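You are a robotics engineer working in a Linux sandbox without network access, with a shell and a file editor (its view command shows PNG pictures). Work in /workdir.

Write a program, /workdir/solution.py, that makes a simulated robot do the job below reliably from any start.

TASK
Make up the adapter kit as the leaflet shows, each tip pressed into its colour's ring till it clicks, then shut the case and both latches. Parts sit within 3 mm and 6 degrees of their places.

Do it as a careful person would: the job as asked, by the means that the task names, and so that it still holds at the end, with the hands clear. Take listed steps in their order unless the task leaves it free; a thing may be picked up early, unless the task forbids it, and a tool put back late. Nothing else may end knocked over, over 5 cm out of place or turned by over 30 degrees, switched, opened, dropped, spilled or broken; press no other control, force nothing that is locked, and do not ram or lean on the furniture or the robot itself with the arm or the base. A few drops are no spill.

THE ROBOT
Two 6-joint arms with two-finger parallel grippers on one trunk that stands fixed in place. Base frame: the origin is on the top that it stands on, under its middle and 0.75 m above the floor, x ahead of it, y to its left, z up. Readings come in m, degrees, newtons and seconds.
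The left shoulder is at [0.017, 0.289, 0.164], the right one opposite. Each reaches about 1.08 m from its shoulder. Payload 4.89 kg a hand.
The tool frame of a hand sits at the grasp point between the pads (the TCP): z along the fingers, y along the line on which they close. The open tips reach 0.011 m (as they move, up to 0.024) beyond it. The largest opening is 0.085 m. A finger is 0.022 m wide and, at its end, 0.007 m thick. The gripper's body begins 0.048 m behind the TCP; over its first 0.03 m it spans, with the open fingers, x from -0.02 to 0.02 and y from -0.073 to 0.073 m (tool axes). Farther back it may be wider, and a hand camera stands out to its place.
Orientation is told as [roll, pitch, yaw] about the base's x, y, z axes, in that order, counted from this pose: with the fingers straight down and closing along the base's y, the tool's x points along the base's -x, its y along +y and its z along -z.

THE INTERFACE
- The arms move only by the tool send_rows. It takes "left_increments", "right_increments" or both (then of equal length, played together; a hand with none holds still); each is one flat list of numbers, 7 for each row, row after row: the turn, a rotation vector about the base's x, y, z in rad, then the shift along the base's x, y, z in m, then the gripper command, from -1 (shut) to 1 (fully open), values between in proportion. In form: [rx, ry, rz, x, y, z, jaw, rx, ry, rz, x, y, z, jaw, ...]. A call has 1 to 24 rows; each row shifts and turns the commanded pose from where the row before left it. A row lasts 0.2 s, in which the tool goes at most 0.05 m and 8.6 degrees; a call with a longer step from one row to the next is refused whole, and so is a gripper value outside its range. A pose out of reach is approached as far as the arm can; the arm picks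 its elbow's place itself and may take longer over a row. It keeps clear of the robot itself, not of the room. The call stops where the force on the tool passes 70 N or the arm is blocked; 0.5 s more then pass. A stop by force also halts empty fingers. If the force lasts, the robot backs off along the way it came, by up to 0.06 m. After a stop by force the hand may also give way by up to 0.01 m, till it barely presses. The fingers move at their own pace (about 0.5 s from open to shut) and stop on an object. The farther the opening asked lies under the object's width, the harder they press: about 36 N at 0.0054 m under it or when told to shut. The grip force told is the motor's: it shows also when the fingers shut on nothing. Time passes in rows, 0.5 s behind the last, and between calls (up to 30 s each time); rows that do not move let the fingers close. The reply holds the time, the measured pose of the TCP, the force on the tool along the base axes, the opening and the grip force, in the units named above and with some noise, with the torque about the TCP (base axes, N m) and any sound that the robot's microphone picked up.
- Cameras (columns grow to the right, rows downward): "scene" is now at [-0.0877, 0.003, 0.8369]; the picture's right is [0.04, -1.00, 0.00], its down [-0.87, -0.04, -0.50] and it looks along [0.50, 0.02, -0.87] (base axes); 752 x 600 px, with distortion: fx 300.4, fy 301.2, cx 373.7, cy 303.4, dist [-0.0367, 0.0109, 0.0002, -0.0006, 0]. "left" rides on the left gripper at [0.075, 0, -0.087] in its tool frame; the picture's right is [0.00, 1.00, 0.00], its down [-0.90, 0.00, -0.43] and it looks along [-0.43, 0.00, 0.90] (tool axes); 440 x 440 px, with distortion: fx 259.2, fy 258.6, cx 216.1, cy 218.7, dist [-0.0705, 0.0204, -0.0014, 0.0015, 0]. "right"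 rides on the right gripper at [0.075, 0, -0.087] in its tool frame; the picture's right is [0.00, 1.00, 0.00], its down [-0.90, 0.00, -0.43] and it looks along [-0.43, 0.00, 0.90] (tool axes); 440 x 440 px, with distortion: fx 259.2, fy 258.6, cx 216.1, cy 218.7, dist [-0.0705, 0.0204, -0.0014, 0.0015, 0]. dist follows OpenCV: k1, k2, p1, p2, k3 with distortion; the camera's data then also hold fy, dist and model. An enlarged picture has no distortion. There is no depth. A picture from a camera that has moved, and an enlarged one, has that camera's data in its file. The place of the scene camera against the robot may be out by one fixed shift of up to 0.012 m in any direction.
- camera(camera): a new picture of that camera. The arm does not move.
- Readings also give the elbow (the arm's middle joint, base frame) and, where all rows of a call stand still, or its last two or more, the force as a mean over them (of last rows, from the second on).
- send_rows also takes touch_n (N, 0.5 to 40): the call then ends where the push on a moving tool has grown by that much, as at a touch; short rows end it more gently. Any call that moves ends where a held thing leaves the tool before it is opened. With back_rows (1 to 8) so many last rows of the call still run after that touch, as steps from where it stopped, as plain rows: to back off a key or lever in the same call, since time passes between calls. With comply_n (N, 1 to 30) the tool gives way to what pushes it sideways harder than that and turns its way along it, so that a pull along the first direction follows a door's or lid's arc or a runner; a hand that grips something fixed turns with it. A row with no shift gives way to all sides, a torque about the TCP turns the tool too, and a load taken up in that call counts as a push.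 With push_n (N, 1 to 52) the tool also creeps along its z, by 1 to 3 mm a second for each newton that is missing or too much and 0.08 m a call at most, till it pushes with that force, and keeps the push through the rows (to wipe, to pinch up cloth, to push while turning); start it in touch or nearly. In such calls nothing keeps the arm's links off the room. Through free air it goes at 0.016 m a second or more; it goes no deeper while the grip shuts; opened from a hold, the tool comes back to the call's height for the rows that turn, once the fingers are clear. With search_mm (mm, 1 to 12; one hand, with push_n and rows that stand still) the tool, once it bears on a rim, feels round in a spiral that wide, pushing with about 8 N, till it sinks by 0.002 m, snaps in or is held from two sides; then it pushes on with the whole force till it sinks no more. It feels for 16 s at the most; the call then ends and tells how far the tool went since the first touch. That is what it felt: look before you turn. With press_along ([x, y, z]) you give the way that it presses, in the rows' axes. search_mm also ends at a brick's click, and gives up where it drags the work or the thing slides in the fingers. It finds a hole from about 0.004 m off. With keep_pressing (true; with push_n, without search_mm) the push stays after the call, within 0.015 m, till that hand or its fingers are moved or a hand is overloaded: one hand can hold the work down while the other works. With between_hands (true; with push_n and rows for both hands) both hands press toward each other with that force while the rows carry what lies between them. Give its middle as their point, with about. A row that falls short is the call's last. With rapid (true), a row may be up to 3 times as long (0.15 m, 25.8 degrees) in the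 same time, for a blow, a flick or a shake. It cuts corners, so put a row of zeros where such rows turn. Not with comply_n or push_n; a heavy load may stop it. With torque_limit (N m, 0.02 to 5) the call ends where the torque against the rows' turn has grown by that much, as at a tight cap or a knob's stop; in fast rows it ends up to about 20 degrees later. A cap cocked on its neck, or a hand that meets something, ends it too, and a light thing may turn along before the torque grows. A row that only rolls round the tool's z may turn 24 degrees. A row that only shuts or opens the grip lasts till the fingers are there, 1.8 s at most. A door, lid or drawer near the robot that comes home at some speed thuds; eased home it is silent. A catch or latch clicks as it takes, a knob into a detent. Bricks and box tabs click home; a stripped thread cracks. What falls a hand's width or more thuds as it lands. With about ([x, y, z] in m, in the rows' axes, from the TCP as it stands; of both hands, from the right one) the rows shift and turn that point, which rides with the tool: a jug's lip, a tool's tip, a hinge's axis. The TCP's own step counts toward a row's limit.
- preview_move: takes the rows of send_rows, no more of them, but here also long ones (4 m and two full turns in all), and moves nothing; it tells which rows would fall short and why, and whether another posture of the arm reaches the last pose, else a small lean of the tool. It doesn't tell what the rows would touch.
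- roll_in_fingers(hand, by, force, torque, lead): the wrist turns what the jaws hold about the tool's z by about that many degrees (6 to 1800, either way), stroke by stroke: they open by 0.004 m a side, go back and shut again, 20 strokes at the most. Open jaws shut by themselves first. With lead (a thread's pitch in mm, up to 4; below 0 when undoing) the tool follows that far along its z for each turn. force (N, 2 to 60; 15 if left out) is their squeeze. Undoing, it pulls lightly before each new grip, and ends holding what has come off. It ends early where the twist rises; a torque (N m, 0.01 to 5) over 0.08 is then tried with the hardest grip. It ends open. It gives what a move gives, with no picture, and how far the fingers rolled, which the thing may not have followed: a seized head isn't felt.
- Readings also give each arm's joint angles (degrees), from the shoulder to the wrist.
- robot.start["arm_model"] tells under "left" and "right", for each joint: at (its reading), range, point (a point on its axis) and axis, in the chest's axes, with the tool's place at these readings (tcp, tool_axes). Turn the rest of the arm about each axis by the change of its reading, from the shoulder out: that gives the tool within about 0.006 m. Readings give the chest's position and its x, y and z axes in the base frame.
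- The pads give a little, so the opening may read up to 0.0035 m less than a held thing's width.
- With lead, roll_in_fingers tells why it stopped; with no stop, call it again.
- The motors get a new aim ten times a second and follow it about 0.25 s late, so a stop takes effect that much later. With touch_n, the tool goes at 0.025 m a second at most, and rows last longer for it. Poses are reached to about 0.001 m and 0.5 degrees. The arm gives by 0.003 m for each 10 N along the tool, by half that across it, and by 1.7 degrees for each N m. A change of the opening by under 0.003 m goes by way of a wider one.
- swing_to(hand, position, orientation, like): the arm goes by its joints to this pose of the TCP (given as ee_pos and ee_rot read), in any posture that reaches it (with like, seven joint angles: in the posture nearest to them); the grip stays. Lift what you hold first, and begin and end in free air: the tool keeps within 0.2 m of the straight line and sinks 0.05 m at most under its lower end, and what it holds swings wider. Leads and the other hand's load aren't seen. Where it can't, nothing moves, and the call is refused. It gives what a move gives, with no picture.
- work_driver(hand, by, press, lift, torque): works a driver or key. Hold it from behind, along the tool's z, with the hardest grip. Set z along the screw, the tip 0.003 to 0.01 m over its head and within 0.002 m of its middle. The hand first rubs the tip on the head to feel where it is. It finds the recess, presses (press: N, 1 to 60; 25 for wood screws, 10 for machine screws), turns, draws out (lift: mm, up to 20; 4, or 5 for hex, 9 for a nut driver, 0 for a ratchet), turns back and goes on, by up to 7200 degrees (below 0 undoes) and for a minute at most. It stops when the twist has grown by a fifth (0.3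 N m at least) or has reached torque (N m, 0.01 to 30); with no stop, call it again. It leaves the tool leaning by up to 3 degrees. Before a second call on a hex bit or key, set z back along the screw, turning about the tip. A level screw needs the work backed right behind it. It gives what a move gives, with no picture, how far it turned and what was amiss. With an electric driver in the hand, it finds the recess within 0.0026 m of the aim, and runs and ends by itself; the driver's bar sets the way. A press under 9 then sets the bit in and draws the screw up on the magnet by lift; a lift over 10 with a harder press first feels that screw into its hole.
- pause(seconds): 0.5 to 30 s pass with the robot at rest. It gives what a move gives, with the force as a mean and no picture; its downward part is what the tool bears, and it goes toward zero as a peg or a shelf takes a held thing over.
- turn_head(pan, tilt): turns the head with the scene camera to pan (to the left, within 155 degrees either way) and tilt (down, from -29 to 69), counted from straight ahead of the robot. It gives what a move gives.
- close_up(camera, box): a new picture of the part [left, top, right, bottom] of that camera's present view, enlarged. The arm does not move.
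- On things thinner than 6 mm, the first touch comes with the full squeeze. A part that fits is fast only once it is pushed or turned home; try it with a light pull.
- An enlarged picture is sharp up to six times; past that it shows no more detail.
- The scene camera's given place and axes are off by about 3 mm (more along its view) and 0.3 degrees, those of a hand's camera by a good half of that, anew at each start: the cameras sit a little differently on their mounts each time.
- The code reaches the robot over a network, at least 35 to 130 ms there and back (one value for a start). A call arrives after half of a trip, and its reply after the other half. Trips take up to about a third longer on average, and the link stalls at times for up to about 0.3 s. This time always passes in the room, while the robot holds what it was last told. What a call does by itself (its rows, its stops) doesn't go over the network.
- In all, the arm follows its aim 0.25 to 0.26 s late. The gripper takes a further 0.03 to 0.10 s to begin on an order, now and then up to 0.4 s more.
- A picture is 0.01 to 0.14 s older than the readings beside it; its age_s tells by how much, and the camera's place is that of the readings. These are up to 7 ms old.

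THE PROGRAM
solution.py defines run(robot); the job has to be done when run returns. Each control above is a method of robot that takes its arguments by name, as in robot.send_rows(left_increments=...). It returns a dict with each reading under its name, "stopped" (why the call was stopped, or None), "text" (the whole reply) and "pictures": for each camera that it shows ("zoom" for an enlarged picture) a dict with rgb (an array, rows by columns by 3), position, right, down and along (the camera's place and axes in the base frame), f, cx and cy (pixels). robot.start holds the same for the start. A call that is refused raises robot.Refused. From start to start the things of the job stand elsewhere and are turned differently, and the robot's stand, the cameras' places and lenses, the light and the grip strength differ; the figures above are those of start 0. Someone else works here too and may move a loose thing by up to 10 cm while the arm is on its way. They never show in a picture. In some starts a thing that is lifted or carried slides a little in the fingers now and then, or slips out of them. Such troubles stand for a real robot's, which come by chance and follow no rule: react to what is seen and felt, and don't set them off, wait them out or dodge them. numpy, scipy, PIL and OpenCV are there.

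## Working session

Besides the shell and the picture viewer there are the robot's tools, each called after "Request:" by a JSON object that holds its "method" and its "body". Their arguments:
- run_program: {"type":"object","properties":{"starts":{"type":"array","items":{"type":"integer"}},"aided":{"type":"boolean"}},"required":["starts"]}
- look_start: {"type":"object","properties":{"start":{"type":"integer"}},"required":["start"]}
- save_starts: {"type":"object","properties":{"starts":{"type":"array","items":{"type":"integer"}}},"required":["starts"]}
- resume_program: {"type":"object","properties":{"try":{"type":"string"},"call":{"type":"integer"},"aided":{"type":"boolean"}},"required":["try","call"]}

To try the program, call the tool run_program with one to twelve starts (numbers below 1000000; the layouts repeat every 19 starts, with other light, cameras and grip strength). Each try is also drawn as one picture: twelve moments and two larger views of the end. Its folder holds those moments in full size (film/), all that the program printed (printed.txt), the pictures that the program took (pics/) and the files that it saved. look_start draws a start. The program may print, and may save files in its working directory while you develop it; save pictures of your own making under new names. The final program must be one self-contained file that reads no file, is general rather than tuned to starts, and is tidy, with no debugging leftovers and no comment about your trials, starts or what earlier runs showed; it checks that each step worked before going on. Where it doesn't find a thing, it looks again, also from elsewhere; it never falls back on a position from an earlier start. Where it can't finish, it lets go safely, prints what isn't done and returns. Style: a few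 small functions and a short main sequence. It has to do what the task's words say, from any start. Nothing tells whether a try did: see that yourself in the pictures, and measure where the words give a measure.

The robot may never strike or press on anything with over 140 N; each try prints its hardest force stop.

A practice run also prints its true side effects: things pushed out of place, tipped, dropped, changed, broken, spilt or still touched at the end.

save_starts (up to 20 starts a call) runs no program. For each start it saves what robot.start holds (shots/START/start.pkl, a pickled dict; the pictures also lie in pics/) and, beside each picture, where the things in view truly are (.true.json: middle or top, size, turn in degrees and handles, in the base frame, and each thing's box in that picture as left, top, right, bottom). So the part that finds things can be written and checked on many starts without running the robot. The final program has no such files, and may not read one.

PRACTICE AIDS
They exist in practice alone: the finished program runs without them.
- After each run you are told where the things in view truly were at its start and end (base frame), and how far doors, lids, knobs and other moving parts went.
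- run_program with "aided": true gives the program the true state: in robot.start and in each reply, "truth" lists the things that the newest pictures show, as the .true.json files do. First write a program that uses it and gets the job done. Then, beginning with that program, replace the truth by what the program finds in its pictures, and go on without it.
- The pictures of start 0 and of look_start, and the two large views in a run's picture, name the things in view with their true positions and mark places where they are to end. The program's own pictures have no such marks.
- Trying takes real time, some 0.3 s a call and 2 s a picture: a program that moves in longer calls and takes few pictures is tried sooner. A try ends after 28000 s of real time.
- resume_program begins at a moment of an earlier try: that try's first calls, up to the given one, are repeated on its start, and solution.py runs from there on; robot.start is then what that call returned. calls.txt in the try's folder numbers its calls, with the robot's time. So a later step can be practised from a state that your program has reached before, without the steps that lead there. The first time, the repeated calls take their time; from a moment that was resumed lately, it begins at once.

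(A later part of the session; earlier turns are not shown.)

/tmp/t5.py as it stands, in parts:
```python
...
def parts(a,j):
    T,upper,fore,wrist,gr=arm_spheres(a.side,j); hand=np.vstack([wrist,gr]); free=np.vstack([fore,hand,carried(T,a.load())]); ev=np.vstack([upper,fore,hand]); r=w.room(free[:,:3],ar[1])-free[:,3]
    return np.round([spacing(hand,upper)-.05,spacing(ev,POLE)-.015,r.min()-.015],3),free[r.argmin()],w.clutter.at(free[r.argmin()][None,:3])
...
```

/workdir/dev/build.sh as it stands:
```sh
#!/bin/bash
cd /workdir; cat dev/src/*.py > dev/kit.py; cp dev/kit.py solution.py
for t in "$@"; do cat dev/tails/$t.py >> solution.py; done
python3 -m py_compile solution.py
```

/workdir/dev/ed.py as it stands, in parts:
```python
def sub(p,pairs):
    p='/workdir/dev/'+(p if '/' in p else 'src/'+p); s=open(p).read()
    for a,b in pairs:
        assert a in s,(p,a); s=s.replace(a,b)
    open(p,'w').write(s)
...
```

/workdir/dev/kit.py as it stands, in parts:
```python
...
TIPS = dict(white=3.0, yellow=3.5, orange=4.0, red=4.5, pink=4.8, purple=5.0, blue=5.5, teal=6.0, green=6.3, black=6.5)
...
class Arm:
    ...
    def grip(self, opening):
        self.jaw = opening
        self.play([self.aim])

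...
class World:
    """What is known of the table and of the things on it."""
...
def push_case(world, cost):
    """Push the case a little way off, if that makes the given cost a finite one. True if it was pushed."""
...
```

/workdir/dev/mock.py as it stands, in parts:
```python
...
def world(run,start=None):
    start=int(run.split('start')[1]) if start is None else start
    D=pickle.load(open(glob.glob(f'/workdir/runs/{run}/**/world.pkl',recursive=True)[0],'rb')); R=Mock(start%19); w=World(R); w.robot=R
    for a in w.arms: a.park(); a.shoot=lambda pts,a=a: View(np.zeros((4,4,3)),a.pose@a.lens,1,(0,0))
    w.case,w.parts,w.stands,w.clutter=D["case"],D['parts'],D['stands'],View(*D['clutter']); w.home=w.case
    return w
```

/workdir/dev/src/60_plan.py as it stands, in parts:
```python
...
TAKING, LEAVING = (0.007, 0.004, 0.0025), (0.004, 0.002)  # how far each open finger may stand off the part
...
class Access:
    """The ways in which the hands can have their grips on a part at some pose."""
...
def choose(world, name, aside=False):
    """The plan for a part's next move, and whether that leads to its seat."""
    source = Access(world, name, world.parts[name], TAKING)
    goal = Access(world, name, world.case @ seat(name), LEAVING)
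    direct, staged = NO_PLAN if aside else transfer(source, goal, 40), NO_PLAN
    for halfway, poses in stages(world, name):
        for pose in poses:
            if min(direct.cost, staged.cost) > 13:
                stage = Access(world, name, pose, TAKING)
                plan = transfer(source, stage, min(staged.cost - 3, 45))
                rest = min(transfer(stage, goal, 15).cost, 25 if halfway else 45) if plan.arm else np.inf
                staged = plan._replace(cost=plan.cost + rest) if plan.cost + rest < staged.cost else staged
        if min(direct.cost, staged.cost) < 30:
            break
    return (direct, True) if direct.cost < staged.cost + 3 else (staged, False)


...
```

```bash
cd /workdir/dev; export OMP_NUM_THREADS=1
python3 - <<'E'
from ed import sub, between
sub('60_plan.py',[("                stage = Access(world, name, pose, TAKING)\n","                stage = Access(world, name, pose, LEAVING if halfway and name in TIPS else TAKING)\n")])
E
./build.sh full dbg; cat > t1.py <<'E'
import time
from near import *
def pl(p): return p.arm and f'{p.cost:.1f} {p.arm.side} {p.grip.cost:.1f}+{p.pick.cost:.1f}+{p.put.cost:.1f} w {p.grip.width} pickz {np.round((p.pick.part@p.grip.tool)[:3,2],2)} putz {np.round((p.put.part@p.grip.tool)[:3,2],2)} {np.round(p.put.part[:3,2:],2).T.tolist()}'
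w=world('off/9b',9); w.clicked=set(TIPS); w.lid=88; kit.print=print
World.look_over=lambda s:None; Arm.lower=lambda self,goal,force,slow=8,beyond=0,L=Arm.lower: L(self,goal,force,slow,0)
def cost():
    p,s=choose(w,'green'); print('  ',np.round((w.case-c)[:3,3]*1000),pl(p),s); return p.cost
t=time.time(); c=w.case; print(push_case(w,cost),np.round((w.case-c)[:3,3]*1000),time.time()-t)
for _ in range(4):
    t=time.time(); p,s=choose(w,'green'); print(pl(p),s,time.time()-t); w.parts['green']=p.put.part
    if s: break
E
python3 t1.py & python3 evalflow.py 9; wait
```

```text
   [-25.   7.   0.] 52.4 right 2.8+2.5+2.1 w 0.0119 pickz [ 0.05  0.57 -0.82] putz [-0.57  0.   -0.82] [[-1.0, 0.0, 0.0], [0.28, -0.19, 0.02]] False
   [-41.  11.   0.] 24.7 left 9.0+10.7+1.2 w 0.0119 pickz [-0.08 -0.86 -0.5 ] putz [ 0.43  0.25 -0.87] [[0.0, 0.0, 1.0], [0.28, -0.19, 0.04]] False
   [ -7. -25.  -0.] None False
   [-11. -41.  -0.] None False
   [25. -7. -0.] None False
   [ 41. -11.  -0.] None False
True [-41.  11.   0.] 54.29565978050232
24.7 left 9.0+10.7+1.2 w 0.0119 pickz [-0.08 -0.86 -0.5 ] putz [ 0.43  0.25 -0.87] [[0.0, 0.0, 1.0], [0.28, -0.19, 0.04]] False 16.483964443206787
3.6 right 0.6+0.5+2.5 w 0.0119 pickz [ 0.  0. -1.] putz [-0.  0. -1.] [[0.0, -0.0, 1.0], [0.16, 0.16, 0.03]] True 1.6277356147766113
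9 cpu 173s rows 629+1971 calls 286 {'look_over': 1}
```

```bash
cd /workdir/dev; ls; wc -l src/*.py; cat build.sh
```

```text
ba.py
ba2.py
ba3.py
build.sh
cal.pkl
cal7.npy
calls.py
common.py
diag.py
ed.py
evalcal.py
evalflow.py
evalhand.py
evalhand2.py
evalmix.py
evalplan.py
evalrec.py
evalrecs.py
gethand.py
getrec.py
getworld.py
kit.py
lens.py
lib0.py
mcdrop.py
mem.py
misses.py
misses2.py
misses3.py
misses4.py
mkcal.py
mkcalm.py
mkworlds.py
mock.py
near.py
ov.py
ovt.py
rec.pkl
replay.py
sheet.py
sheet2.py
showrec.py
src
src_0830
src_1300
src_1730
t1.py
t2.py
t3.py
tails
tapepics.py
top.py
tune.py
  237 src/10_geometry.py
  132 src/20_kit.py
   82 src/30_vision.py
   85 src/32_fit.py
  268 src/34_find.py
  106 src/36_survey.py
  188 src/40_motion.py
  225 src/50_world.py
  226 src/60_plan.py
  306 src/70_steps.py
 1855 total
#!/bin/bash
cd /workdir; cat dev/src/*.py > dev/kit.py; cp dev/kit.py solution.py
for t in "$@"; do cat dev/tails/$t.py >> solution.py; done
python3 -m py_compile solution.py
```

```bash
cd /workdir/dev; cat src/70_steps.py
```

```text
# ---------------------------------------------------------------- packing

SLIDING = (0.0007, 0.0007, 0.003, 0.035, 0.035, 0.015)  # how a part may be off in the fingers, or in its seat


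def take(world, name, plan):
    """Pick a part up."""
    arm, part, width = plan.arm, plan.pick.part, plan.grip.width
    tool, arm.jaw = part @ plan.grip.tool, plan.pick.opening
    world.failures.append(tool)  # till the hand has got there
    arm.travel(plan.pick.joints)
    world.failures.pop()
    if not world.shows(arm.shoot(around(name, part)), name, FLAT, 1.5):
        world.relocate(name)
        if name not in world.parts or not alike(name, world.parts[name], part, 1.5, 4):
            raise Trouble("the %s has moved" % name)
        arm.travel(plan.pick.joints)
    if arm.lower(tool, 3) < 2.5 * MM:
        arm.grip(0)
        if (0.3 if plan.grip.askew else 0.88) * width - 2 * MM < arm.opening < width + 2 * MM:
            miss = change(np.eye(4), inverse(tool) @ arm.pose) * [1, 0, 1, 0, 1, 0]  # the pads set the rest right
            arm.held = Held(name, inverse(plan.grip.tool @ twist(miss)), arm.opening, plan.pick)
            del world.parts[name]
            world.clicked.discard(name)
            return arm.rise()
    world.failures.append(tool)
    arm.grip(plan.pick.opening)
    arm.rise()
    world.relocate(name)
    raise Trouble("the fingers did not get hold of the %s" % name)


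def carry(arm, name, joints):
    """Take the held part to a posture."""
    if arm.holds():
        arm.travel(joints)
    if not arm.holds():
        raise Trouble("the %s has slipped out of the fingers" % name)


def let_go(world, arm, opening):
    if arm.holds():
        world.parts[arm.held.name], arm.held = arm.pose @ arm.held.pose, None
    arm.grip(opening)
    arm.rise()


def set_down(world, arm, name, way):
    """Set the held part down outside the case."""
    carry(arm, name, way.joints)
    arm.lower(way.part @ inverse(arm.held.pose), 2.5, slow=10, beyond=3)
    let_go(world, arm, way.opening)
    if name not in world.parts:
        raise Trouble("the %s has slipped out of the fingers" % name)
    world.relocate(name)


def put_back(world):
    """Return whatever a hand still holds to where it was taken; it will be taken in another way next time."""
    for arm in world.arms:
        if arm.holds():
            world.failures.append(arm.held.source.part @ inverse(arm.held.pose))
            set_down(world, arm, arm.held.name, arm.held.source)


def in_hand(arm, name, view):
    """See how the held part sits in the fingers, where it may have slid."""
    if not arm.holds(0.85):
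        raise Trouble("the %s has shifted in the fingers" % name)
    held = arm.pose @ arm.held.pose
    poses = [held] + [refine(SHAPES[name], shift(z=slide * MM) @ held, [view], SLIDING, (2, 1.3, 0.8, 0.6))[0]
                      for slide in range(-9, 7, 3)]
    score, seen = max(((rate(name, pose, [view], []) / (1 + 60 * gap(pose, held)[0]), pose) for pose in poses),
                      key=lambda option: option[0])
    if score > 0.28 * TYPICAL[kind(name)] and not alike(name, seen, held, 2, 2.5):
        arm.held = arm.held._replace(pose=inverse(arm.pose) @ seen)


def line_up(world, arm, name, way):
    """Bring the held part over its seat, and see that the case is still where it was."""
    place = inverse(world.case) @ way.part
    carry(arm, name, way.joints)
    held = arm.pose @ arm.held.pose
    view = arm.shoot(np.vstack([world.ring_points(), around(name, held)]))
    case, (share,) = refine(RING_ROW, world.case, [view], FLAT, covers=world.boxes() + SHAPES[name].boxes(held))
    if share < 0.4 or gap(case @ place, way.part)[0] > 1.2 * MM:
        world.measure_case()
        if gap(world.case @ place, way.part)[0] > 8 * MM:
            raise Trouble("the case has moved")
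        carry(arm, name, way.joints)
        view = arm.shoot(around(name, arm.pose @ arm.held.pose))
    in_hand(arm, name, view)


def press_in(arm, name, goal):
    """Lower the held part into its pocket, or press it into its ring. True if it went home."""
    def home():
        return arm.holds() and ("snap" in arm.heard if name in TIPS else arm.pose[2, 3] < goal[2, 3] + 4 * MM)

    arm.heard = ""
    height = arm.lower(goal, 10 if name in TIPS else 6, slow=14, beyond=3)
    if arm.holds(0.85) and not home() and height < 16 * MM:  # it stands on the rim
        arm.play([arm.aim], push_n=10, search_mm=3, press_along=[0, 0, -1])
        arm.aim = arm.pose
    return home()


def seat_part(world, arm, name, way):
    """Put the held part in its place in the case."""
    place = inverse(world.case) @ way.part
    for _ in range(2):
        line_up(world, arm, name, way._replace(part=world.case @ place))
        goal = world.case @ place @ inverse(arm.held.pose)
        if press_in(arm, name, goal):
            let_go(world, arm, way.opening)
            world.parts[name] = world.case @ place
            world.clicked.add(name)
            return check(world, name, arm.shoot(around(name, world.parts[name])))
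        arm.rise()
    world.failures.append(goal)
    raise Trouble("the %s does not go in" % name)


def check(world, name, view):
    """Look closer at a part, unless the view shows it in its place."""
    if not world.shows(view, name, SLIDING, 2.5):
        world.measure_case()
        world.relocate(name)


def move_part(world, names):
    """Make the next move toward packing one of these parts."""
    def cost():
        return min(choose(world, name)[0].cost for name in names)

    name, plan, seats = next_move(world, names)
    if plan.cost > 20 and tip_lid(world, names, cost):
        return
    if plan.arm:
        take(world, name, plan)
        (seat_part if seats else set_down)(world, plan.arm, name, plan.put)
    elif not push_case(world, cost):
        raise Trouble("there is no way to get at: " + ", ".join(names))


def pack(world, names):
    """Pack the parts of one step of the leaflet. Gives up once the same trouble has come up four times."""
    troubles = collections.Counter()
    for _ in range(10 + 4 * len(names)):
        todo = [name for name in names if name not in world.packed]
        if not todo or 4 in troubles.values():
            break
        try:
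            put_back(world)
            if all(name in world.parts for name in todo):
                move_part(world, todo)
            else:
                world.find_again(todo)
        except Trouble as trouble:
            print(trouble)
            troubles[str(trouble)] += 1
        world.daring = 0
    if not set(names) <= set(world.packed):
        raise Trouble("a step of the leaflet cannot be finished")


# ---------------------------------------------------------------- working the case

Stroke = collections.namedtuple("Stroke", "cost arm poses joints")
PUSHES = {0: (-164, 75), 90: (0, -52), 180: (164, 75), 270: (0, 191)}  # for each way, where the fingers start


def plan_stroke(world, paths, facing=90):
    """The best way to lead shut fingertips along one of these paths, given in mm in the frame of the case."""
    choice, boxes = Stroke(np.inf, None, None, None), world.boxes()
    for arm, (rank, path), flip in itertools.product(world.arms, enumerate(paths), (0, 180)):
        poses = [world.case @ shift(*np.multiply(point, MM)) @ shift(z=fingertip(0)) @ turn("z", facing + flip) @ DOWN
                 for point in path]
        joints = [arm_joints(arm.side, T) for T in [above(poses[0])] + poses]
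        hand = np.vstack([apply(above(poses[0], height), gripper_skin(0)) for height in (0, 0.02, 0.04)])
        if all(q is not None for q in joints) and np.ptp(joints, axis=0)[5] < 120 and distances(hand, boxes).min() > MM:
            slack = min(arm.slack(q, arm.other(parked=True), boxes) for q in joints)
            cost = (effort(joints[0], arm.joints) / 20 + rank + 1000 * max(0.03 - slack, 0)
                    + 100 * max(0.01 - world.from_clutter(hand).min(), 0))
            choice = min(choice, Stroke(cost, arm, poses, joints[0]), key=lambda stroke: stroke.cost)
    return choice


def begin(stroke):
    """Bring the shut fingers to the start of a stroke."""
    if not stroke.arm:
        raise Trouble("the case is out of reach")
    stroke.arm.jaw = 0
    stroke.arm.travel(stroke.joints)
    if stroke.arm.lower(stroke.poses[0], 3) > 3 * MM:
        stroke.arm.rise()
        raise Trouble("something is in the fingers' way")
    return stroke.arm, stroke.poses


def push_case(world, cost):
    """Push the case a little way off, if that makes the given cost a finite one. True if it was pushed."""
    case, options = world.case, [(np.inf, None, None)]
    loose = [b for name, pose in world.parts.items() if name not in world.packed for b in SHAPES[name].boxes(pose)]
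    for (angle, start), length in itertools.product(PUSHES.items(), (26, 42)):
        way = turn("z", angle)[:3, 0]
        stroke = plan_stroke(world, [[np.r_[start, 7] + k * way for k in range(0, length + 9, 2)]], angle)
        world.move_case(case @ shift(*length * MM * way))
        shell = skin(sum(case_boxes(world.case, world.lid), []), 0.01)
        room = min(distances(shell, loose + stand_boxes(*world.stands)).min(), world.from_clutter(shell * [1, 1, 0.1]).min())
        if stroke.arm and room > 0 and gap(world.case, world.home)[0] < 45 * MM:
            options.append((cost() + length / 4, world.case, stroke))
        world.move_case(case)
    _, pushed, stroke = min(options, key=lambda option: option[0])
    if stroke:
        arm, poses = begin(stroke)
        arm.play(poses + poses[-2:-6:-1], touch_n=15)
        arm.rise()
        world.move_case(pushed)
        world.look_over()
    return bool(stroke)


def swing_lid(world, goal):
    """Tip the lid forward from behind, and ease it down to this angle. True if it got there."""
    path = []
    for angle in [world.lid] + [angle for angle in range(100, 9, -6) if goal <= angle < world.lid]:
        c, s = np.cos(np.radians(angle)), np.sin(np.radians(angle))
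        out, up = (180, 75) if angle == world.lid else (180, 55) if angle > 45 else (170, 44 + 11 * s)
        path.append((166.5 - out * c + up * s, 22 + out * s + up * c))
    end = path[-1] if goal else (0, LID_TOP)
    arm, poses = begin(plan_stroke(world, [[(x, y, z) for y, z in path + [end]] for x in (0, -50, 50, -100, 100)]))
    if arm.play(poses[1:-1]) and (goal or abs(arm.lower(poses[-1], 8, beyond=3)) < 2 * MM):
        world.lid = goal
    arm.rise()
    return world.lid == goal


def tip_lid(world, names, cost):
    """Tip the lid forward a little, if it overhangs one of these parts and is much in the way. True if tipped."""
    now, options = world.lid, [(20, None)]
    if distances(np.array([world.parts[name][:3, 3] for name in names]), case_boxes(world.case, now)[1]).min() < 0.1:
        for world.lid in [angle for angle in (88, 70) if angle < now]:
            options.append((cost() + (now - world.lid) / 8, world.lid))
    world.lid, (_, goal) = now, min(options, key=lambda option: option[0])
    if goal and swing_lid(world, goal):
        world.measure_case()
    return bool(goal)


def shut_latch(world, x):
    """Swing a latch up with the fingertips, and push it home. True if it clicks."""
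    angles = np.radians(np.arange(80, 19, -5))
    arc = np.c_[np.full(13, x), -48.5 - 30.5 * np.sin(angles), 3.2 + 24.4 * (np.cos(angles) - 0.17)]
    path = np.vstack([arc[0] - [0, 4.5, 0], arc, arc[-1] + np.outer(range(1, 9), [0, 1.5, 0])])
    paths = [path + [aside, 0, 0] for aside in (0, -10, 10)]
    if not plan_stroke(world, paths).arm:
        push_case(world, lambda: plan_stroke(world, paths).cost)
    arm, poses = begin(plan_stroke(world, paths))
    arm.heard = ""
    for part in [poses[1:-8]] + [[pose] for pose in poses[-8:]]:
        if "click" not in arm.heard:
            arm.play(part)
    arm.line(shift(*-0.008 * world.case[:3, 1]) @ arm.aim)
    arm.rise()
    return "click" in arm.heard


def insist(world, what, step, *details):
    """Try a step up to three times, with a new look at the case after each failure."""
    for _ in range(3):
        try:
            if step(world, *details):
                return world.shut.append(what)
        except Trouble as trouble:
            print(trouble)
        world.look_over()
    raise Trouble("the %s does not shut" % what)


def withdraw(world):
    """Leave the hands empty and clear of the table."""
    for step in [lambda: put_back(world)] + [arm.park for arm in world.arms]:
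        try:
            step()
        except Trouble as trouble:
            print(trouble)


def run(robot):
    world = World(robot)
    try:
        world.look_over()
        world.calibrate()
        world.survey(ORDER)
        for names in (*LEAFLET, ORDER):  # the last round is for what had to be taken out again
            pack(world, names)
        insist(world, "lid", swing_lid, 0)
        for latch, x in LATCHES.items():
            insist(world, latch, shut_latch, x)
    except Trouble as trouble:
        print(trouble)
        print("Not done:", ", ".join(job for job in (*ORDER, "lid", *LATCHES) if job not in world.packed + world.shut))
    withdraw(world)
```

```bash
cd /workdir/dev; cat src/10_geometry.py src/20_kit.py
```

```text
"""Pack the universal adapter kit in the leaflet's order, shut the case and latch it.

Lengths are in metres, angles in degrees, poses are 4 x 4 matrices in the base frame.
"""
import collections
import functools
import heapq
import itertools

import cv2
import numpy as np
from numpy.lib.stride_tricks import sliding_window_view
from scipy import ndimage
from scipy.optimize import least_squares
from scipy.spatial import ConvexHull
from scipy.spatial.transform import Rotation

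MM = 0.001
DOWN = np.diag([-1.0, 1.0, -1.0, 1.0])  # the tool with its fingers straight down


class Trouble(Exception):
    """A step did not work out."""


# ---------------------------------------------------------------- geometry

def shift(x=0.0, y=0.0, z=0.0):
    T = np.eye(4)
    T[:3, 3] = x, y, z
    return T


def turn(axis, angle):
    i, j = {"x": (1, 2), "y": (2, 0), "z": (0, 1)}[axis]
    c, s = np.cos(np.radians(angle)), np.sin(np.radians(angle))
    T = np.eye(4)
    T[i, i], T[i, j], T[j, i], T[j, j] = c, -s, s, c
    return T


def twist(v):
    """The pose given by a shift and a rotation vector."""
    T = shift(*v[:3])
    T[:3, :3] = Rotation.from_rotvec(v[3:]).as_matrix()
    return T


def inverse(T):
    return np.linalg.inv(T)


def apply(T, points):
    return np.asarray(points) @ T[:3, :3].T + T[:3, 3]


def change(A, B):
    """Shift and rotation vector, in base axes, that lead from pose A to pose B."""
    return np.r_[B[:3, 3] - A[:3, 3], Rotation.from_matrix(B[:3, :3] @ A[:3, :3].T).as_rotvec()]


def changed(T, v):
    out = twist(v)
    out[:3, :3] = out[:3, :3] @ T[:3, :3]
    out[:3, 3] += T[:3, 3]
    return out


def gap(A, B):
    """Distance and angle between two poses."""
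    v = change(A, B)
    return np.linalg.norm(v[:3]), np.degrees(np.linalg.norm(v[3:]))


def angle_between(a, b):
    return np.degrees(np.arctan2(np.linalg.norm(np.cross(a, b)), np.dot(a, b)))


def heading(T):
    return np.degrees(np.arctan2(T[1, 0], T[0, 0]))


def box(x, y, z, frame=np.eye(4)):
    """A box, as (pose, half sizes), from its ranges in mm along the axes of a frame."""
    ranges = np.array([x, y, z]) * MM
    return frame @ shift(*ranges.mean(1)), np.abs(ranges[:, 1] - ranges[:, 0]) / 2


BOTTOM = box((-999, 999), (-999, 999), (-99, 0))  # the table


def corners(boxes):
    return [apply(frame, half * list(itertools.product((-1, 1), repeat=3))) for frame, half in boxes]


def ball(centre, radius):
    ways = np.array([way for way in itertools.product((-1, 0, 1), repeat=3) if any(way)])
    return centre + radius * ways / np.linalg.norm(ways, axis=1, keepdims=True)


def local(points, boxes):
    """The points in the frame of each box, and the boxes' half sizes."""
    frames = np.array([b[0] for b in boxes])
    return (points[None] - frames[:, None, :3, 3]) @ frames[:, :3, :3], np.array([b[1] for b in boxes])[:, None]


def separations(points, boxes):
    """Distance of each point from each box; below zero inside it."""
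    inside, half = local(points, boxes)
    x, y, z = np.moveaxis(np.abs(inside) - half, 2, 0)
    outside = np.sqrt(np.maximum(x, 0) ** 2 + np.maximum(y, 0) ** 2 + np.maximum(z, 0) ** 2)
    return outside + np.minimum(np.maximum(np.maximum(x, y), z), 0)


def distances(points, boxes):
    return np.concatenate([separations(points[k:k + 1000], boxes).min(0) for k in range(0, max(len(points), 1), 1000)])


def hidden(eye, points, boxes):
    """Which points have a box between them and the eye."""
    if not boxes:
        return np.zeros(len(points), bool)
    ends, half = local(points, boxes)
    start, _ = local(eye[None], boxes)
    way = ends - start + 1e-12
    a, b = (-half - start) / way, (half - start) / way
    enter, leave = np.minimum(a, b).max(2), np.maximum(a, b).min(2)
    return ((enter < leave) & (enter < 0.997) & (leave > 0)).any(0)


def skin(boxes, pitch):
    """Points all over the faces of the boxes."""
    out = []
    for frame, half in boxes:
        axes = [np.linspace(-h, h, int(np.ceil(2 * h / pitch)) + 1) for h in half]
        grid = np.stack(np.meshgrid(*axes), -1).reshape(-1, 3)
        out.append(apply(frame, grid[(np.abs(grid) > half - 1e-9).any(1)]))
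    return np.vstack(out)


# ---------------------------------------------------------------- the robot's shape

SIDES = ("left", "right")
MIRROR = np.diag([1.0, -1.0, 1.0, 1.0])  # the left arm is the mirror image of the right one
BASE = np.array([0.06, -0.42, 0.164])
UPPER, FORE, OFFSET, WRIST, TOOL = 0.425, 0.392, 0.134, 0.1, 0.242
LENS = np.array([0.075, 0.0, -0.087])  # the hand camera's place in the tool frame
JOINT_RANGE = np.array([[-168, 168], [-93, 110], [8, 157], [-64, 271], [15, 165], [-172, 172]])
PARKED = np.array([20.0, -25.0, 65.0, 40.0, 90.0, 0.0])  # clear of the other arm and of the scene camera's view


def arm_frames(side, joints):
    """The tool's pose and the corners of the arm, from the shoulder outward."""
    pan, lift, bend, pitch, yaw, roll = joints
    T = shift(*BASE) @ turn("z", pan) @ turn("y", lift)
    corners = [BASE, apply(T, [0, 0.138, 0]), apply(T, [0, 0.138, UPPER])]
    for step in (shift(z=UPPER) @ turn("y", bend), shift(z=FORE), turn("y", -pitch) @ shift(y=OFFSET),
                 shift(x=WRIST) @ turn("x", 90 - yaw)):
        T = T @ step
        corners.append(T[:3, 3])
    T = T @ shift(z=-TOOL) @ DOWN @ turn("z", roll)
    return (T, np.array(corners)) if side == "right" else (MIRROR @ T @ MIRROR, apply(MIRROR, corners))


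def arm_joints(side, T, slack=0):
    """The joint angles, elbow up, that put the tool at T; None if there are none."""
    T = T if side == "right" else MIRROR @ T @ MIRROR
    x, z = T[:3, 0], T[:3, 2]
    wrist = T[:3, 3] - TOOL * z - BASE
    if np.hypot(*wrist[:2]) < OFFSET * 1.05:
        return None
    pan = np.arctan2(wrist[1], wrist[0]) - np.arcsin(OFFSET / np.hypot(*wrist[:2]))
    ahead, left = np.array([np.cos(pan), np.sin(pan), 0]), np.array([-np.sin(pan), np.cos(pan), 0])
    slope = np.arctan2(-z @ ahead, -z[2])
    link = np.cos(slope) * ahead - [0, 0, np.sin(slope)]
    out, up = (wrist - WRIST * link) @ ahead, (wrist - WRIST * link)[2]
    cosine = (out ** 2 + up ** 2 - UPPER ** 2 - FORE ** 2) / (2 * UPPER * FORE)
    if abs(cosine) > 1:
        return None
    bend = np.arccos(cosine)
    lift = np.arctan2(out, up) - np.arctan2(FORE * np.sin(bend), UPPER + FORE * cosine)
    roll = np.arctan2(x @ np.cross(link, z), -x @ link)
    joints = np.degrees([pan, lift, bend, lift + bend - slope, np.arccos(z @ left), roll])
    return joints if ((joints > JOINT_RANGE[:, 0] - slack) & (joints < JOINT_RANGE[:, 1] + slack)).all() else None


def fingertip(opening):
    """How far the fingertips reach beyond the TCP."""
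    return np.sqrt(0.0575 ** 2 - (opening / 2 - 0.0057) ** 2) - 0.033


def finger_boxes(opening):
    h, end = opening / 2 / MM, fingertip(opening) / MM
    return [box((-wide, wide), (s * h, s * (h + thick)), (end - top, end - foot))
            for s in (-1, 1) for wide, thick, foot, top in ((11, 7.5, 0, 38), (7.5, 13.5, 6, 42), (14, 33, 41, 60))]


def palm_boxes(opening):
    h = opening / 2 / MM
    return [box((-19.5, 19.5), (-64 - h / 4, 64 + h / 4), (-95, -53)),
            box((-18, 18), (-min(h + 44, 75), min(h + 44, 75)), (-53, fingertip(opening) / MM - 60)),
            box((-29, 29), (-36, 36), (-160, -67)), box((-38, 38), (-23, 23), (-160, -85)),
            box((-55, -38), (-19, 19), (-128, -83)),
            box((64, 98), (-19, 19), (-117, -78)), box((36, 70), (-8, 8), (-127, -100))]


def beads(a, b, radius):
    """Spheres (x, y, z, radius) that fill the link from a to b."""
    centres = np.linspace(a, b, int(np.linalg.norm(np.subtract(b, a)) / 0.04) + 2)
    return np.c_[centres, np.full(len(centres), radius)]


def arm_spheres(side, joints):
    """The tool's pose, and spheres for the upper arm, the forearm, the wrist and the gripper."""
    T, (base, shoulder, elbow, knee, wrist1, wrist2, wrist3) = arm_frames(side, joints)
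    upper = [beads(base * [1, 1, 0], base * [1, 1, 0.2], 0.078), beads(base * [1, 1, 0.4], base, 0.062),
             beads(base, base + 1.08 * (shoulder - base), 0.062),
             beads(shoulder, elbow, 0.055), beads(elbow, knee, 0.06)]
    wrist = [beads(wrist1, wrist2 + 0.1 * (wrist2 - wrist1), 0.043), beads(wrist2, wrist3, 0.043),
             beads(apply(T, [0, 0, -0.255]), apply(T, [0, 0, -0.135]), 0.041)]
    return T, np.vstack(upper), beads(knee, wrist1, 0.043), np.vstack(wrist), carried(T, GRIPPER)


def carried(T, spheres):
    return np.c_[apply(T, spheres[:, :3]), spheres[:, 3]]


def spacing(a, b):
    """The narrowest gap between two sets of spheres."""
    return (np.linalg.norm(a[:, None, :3] - b[None, :, :3], axis=2) - a[:, None, 3] - b[None, :, 3]).min()


GRIPPER = np.vstack([[0, 0, -0.11, 0.041], beads([0, -0.055, -0.07], [0, 0.055, -0.07], 0.022),
                     beads([0, -0.05, -0.025], [0, 0.05, -0.025], 0.022),
                     beads([0.04, 0, -0.115], [0.08, 0, -0.097], 0.025)])
TRUNK = np.vstack([beads([-0.05, 0, 0.04], [0.05, 0, 0.04], 0.05), beads([0, 0, 0.07], [-0.15, 0, 0.75], 0.028)])
FEET = np.vstack([TRUNK[:4]] + [arm_spheres(side, PARKED)[1][:5] for side in SIDES])  # what stands on the table


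# ---------------------------------------------------------------- the kit's shapes, in mm

def prism(corners, bottom, top):
    return np.array([[x, y, z] for x, y in corners for z in (bottom, top)], float)


def circle(radius, x=0.0, y=0.0, count=24):
    angles = np.linspace(0, 2 * np.pi, count, endpoint=False)
    return np.c_[x + radius * np.cos(angles), y + radius * np.sin(angles)]


def rectangle(length, width, x=0.0, y=0.0, angle=0.0, corner=0.0):
    centres = np.array([[1, 1], [-1, 1], [-1, -1], [1, -1]]) * (np.array([length, width]) / 2 - corner)
    rim = np.vstack([circle(corner, *centre)[6 * k:6 * k + 7] for k, centre in enumerate(centres)]) if corner else centres
    return rim @ turn("z", angle)[:2, :2].T + [x, y]


def rounded(length, width, height, corner):
    layers = [(corner * (1 - np.cos(a)), height / 2 - corner * (1 - np.sin(a))) for a in np.radians([0, 30, 60, 89])]
    return np.vstack([prism(rectangle(length - 2 * inset, width - 2 * inset, corner=corner - inset), -z, z)
                      for inset, z in layers])


class Shape:
    """A thing made of convex pieces, whose outlines show in a picture. The first piece is its body."""

    def __init__(self, *pieces):
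        self.pieces = [np.float64(piece) * MM for piece in pieces]
        self.points = np.vstack(self.pieces)
        self.solids = [ConvexHull(piece).equations for piece in self.pieces if np.ptp(piece, axis=0).min() > 0]
        self.bounds = [box(*zip(piece.min(0), piece.max(0))) for piece in pieces]

    def boxes(self, pose):
        return [(pose @ frame, half) for frame, half in self.bounds]

    def hides(self, eye, points):
        """Which of these points on it are behind one of its own pieces."""
        out = np.zeros(len(points), bool)
        for faces in self.solids:
            start = faces[:, :3] @ eye + faces[:, 3] + 0.25 * MM
            way = (points - eye) @ faces[:, :3].T + 1e-12
            cut = -start / way
            enter, leave = np.where(way < 0, cut, 0).max(1), np.where(way > 0, cut, 1).min(1)
            out |= enter < np.minimum(leave, 1)
        return out


def mains_head(*pins):
    return Shape(rounded(38, 34, 20.4, 2.8), *pins)


def barrel_tip(pin):
    body = np.vstack([prism(circle(5.95), -11.5, 10.6), prism(circle(5.3), 11.5, 11.5)])
    shape = Shape(body, prism(circle(pin / 2), -21.5, -11.5), prism(circle(5.9), -4.3, -4.3))
    shape.bounds[::2] = [box((-5.7, 5.7), (-2.7, 2.7), (-11.5, 11.5), turn("z", angle)) for angle in (0, 60)]
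    shape.bounds.append(box((-5.7, 5.7), (-2.7, 2.7), (-11.5, 11.5), turn("z", 120)))
    return shape


FOAM, LID_TOP = 19.3, 63.5
LATCHES = {"first latch": -80, "second latch": 80}
TIPS = dict(white=3.0, yellow=3.5, orange=4.0, red=4.5, pink=4.8, purple=5.0, blue=5.5, teal=6.0, green=6.3, black=6.5)
RINGS = {colour: 26 * k - 117.0 for k, colour in enumerate(TIPS)}
POCKETS = {"brick": (-68, 116.5), "lead": (69.3, 116.5), "car plug": (99.2, 51.7),
           "EU": (-110.6, 51.8), "UK": (-60.8, 51.8), "US": (-11.1, 51.8), "AU": (38.3, 51.8)}
SHAPES = {
    "brick": Shape(rounded(110, 46, 30.3, 4), prism(rectangle(107.6, 43.6, corner=2.8), 14.1, 14.1)),
    "lead": Shape(np.vstack([prism(rectangle(99.5 - 2 * inset, 33.3 - 2 * inset, corner=16.6 - inset), -z, z)
                             for inset, z in ((0, 9), (0.9, 11.1), (3, 12))]), prism(rectangle(9.5, 32.6), -10.8, 11.8)),
    "car plug": Shape(rounded(38.4, 22.7, 23, 2.3) - [14.9, 0, 0],
                      np.vstack([prism(circle(10), 4, 23.5), prism(circle(6), 29, 29)])[:, ::-1],
                      prism(circle(2.3), 29, 33.7)[:, ::-1]),
    "EU": mains_head(prism([(17.1, 0), (12.2, 6.7), (-12.2, 6.7), (-17.1, 0), (-12.2, -6.7), (12.2, -6.7)], 10, 20),
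                     *[prism(circle(2, x, 0, 8), 20, 38.2) for x in (-9.5, 9.5)]),
    "UK": mains_head(prism(rectangle(3.8, 7.8, 0, 10.6), 10, 31.8),
                     *[prism(rectangle(6.2, 3.8, x, -11.5), 10, 27.7) for x in (-11, 11)]),
    "US": mains_head(*[prism(rectangle(1.3, 6.2, x, 0), 10, 25.9) for x in (-6.4, 6.4)]),
    "AU": mains_head(*[prism(rectangle(1.4, 6.2, 6.9 * s, 0, 30 * s), 10, 26.7) for s in (-1, 1)]),
    **{colour: barrel_tip(pin) for colour, pin in TIPS.items()}}
HEADS = ("EU", "UK", "US", "AU")
HEAD_BODY = mains_head()
RING_ROW = Shape(*[prism(circle(10.25, x, count=48), FOAM, FOAM) for x in RINGS.values()])
SHUT_CASE = Shape(prism(rectangle(286, 194.5, 0, 65.7), 0, LID_TOP))
HOLES = list(itertools.product((-80, -40, 0, 40, 80), (-75, -20)))
BOARD = Shape(prism(rectangle(230, 210), 0, 16), *[prism(circle(4, x, y), 16, 16) for x, y in HOLES])
TRAY = Shape(prism(rectangle(220, 170, corner=12), 12, 12))
PAINT = {"white": (1.53, 1.5, 1.5), "yellow": (1.6, 1.32, 0.29), "orange": (1.67, 0.77, 0.26),  # the foam is 1
         "red": (1.42, 0.28, 0.29), "pink": (1.73, 1.03, 1.32), "purple": (0.83, 0.4, 1.2), "blue": (0.1, 0.53, 1.42),
         "teal": (0.03, 1.35, 1.45), "green": (0.03, 1.0, 0.42), "black": (0.27, 0.27, 0.28),
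         "wood": (1.26, 0.8, 0.24), "shade": (0.95, 0.52, 0.14), "board": (1.07, 0.84, 0.6), "case": (0.25, 0.42, 0.6)}


LEAFLET = (("lead", "brick"), ("UK", "EU"), ("US", "AU"), ("car plug",),
           ("pink", "red", "orange", "yellow", "white"), ("black", "green", "teal", "blue", "purple"))
ORDER = sum(LEAFLET, ())
TYPICAL = {"brick": 0.7, "lead": 0.52, "car plug": 0.62, "head": 0.77, "tip": 0.6}  # the score of a true fit


def kind(name):
    return "tip" if name in TIPS else "head" if name in HEADS else name


def seat(name):
    """Where a part belongs, in the frame of the case."""
    if name in TIPS:
        return shift(RINGS[name] * MM, 0, 30.3 * MM)
    return shift(*np.array(POCKETS[name]) * MM, 8.2 * MM - SHAPES[name].points[:, 2].min())


def around(name, pose, margin=0.013):
    """Points that frame a part in a picture."""
    return ball(pose[:3, 3], np.linalg.norm(SHAPES[name].points, axis=1).max() + margin)


def spins(name):
    """The turns that leave a part as it was."""
    if name == "car plug":
        return [turn("x", angle) for angle in range(0, 360, 90)]
    return [turn("z", angle) for angle in range(0, 360, 15 if name in TIPS else 360 if name in ("UK", "AU") else 180)]


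def misfit(name, A, B):
    """Distance and angle between two poses of a part, as far as they can be told apart."""
    if name in TIPS:
        return gap(A, B)[0], angle_between(A[:3, 2], B[:3, 2])
    return min((gap(A @ T, B) for T in spins(name)), key=lambda g: g[1])


def alike(name, A, B, distance, angle):
    return np.less(misfit(name, A, B), (distance * MM, angle)).all()
```

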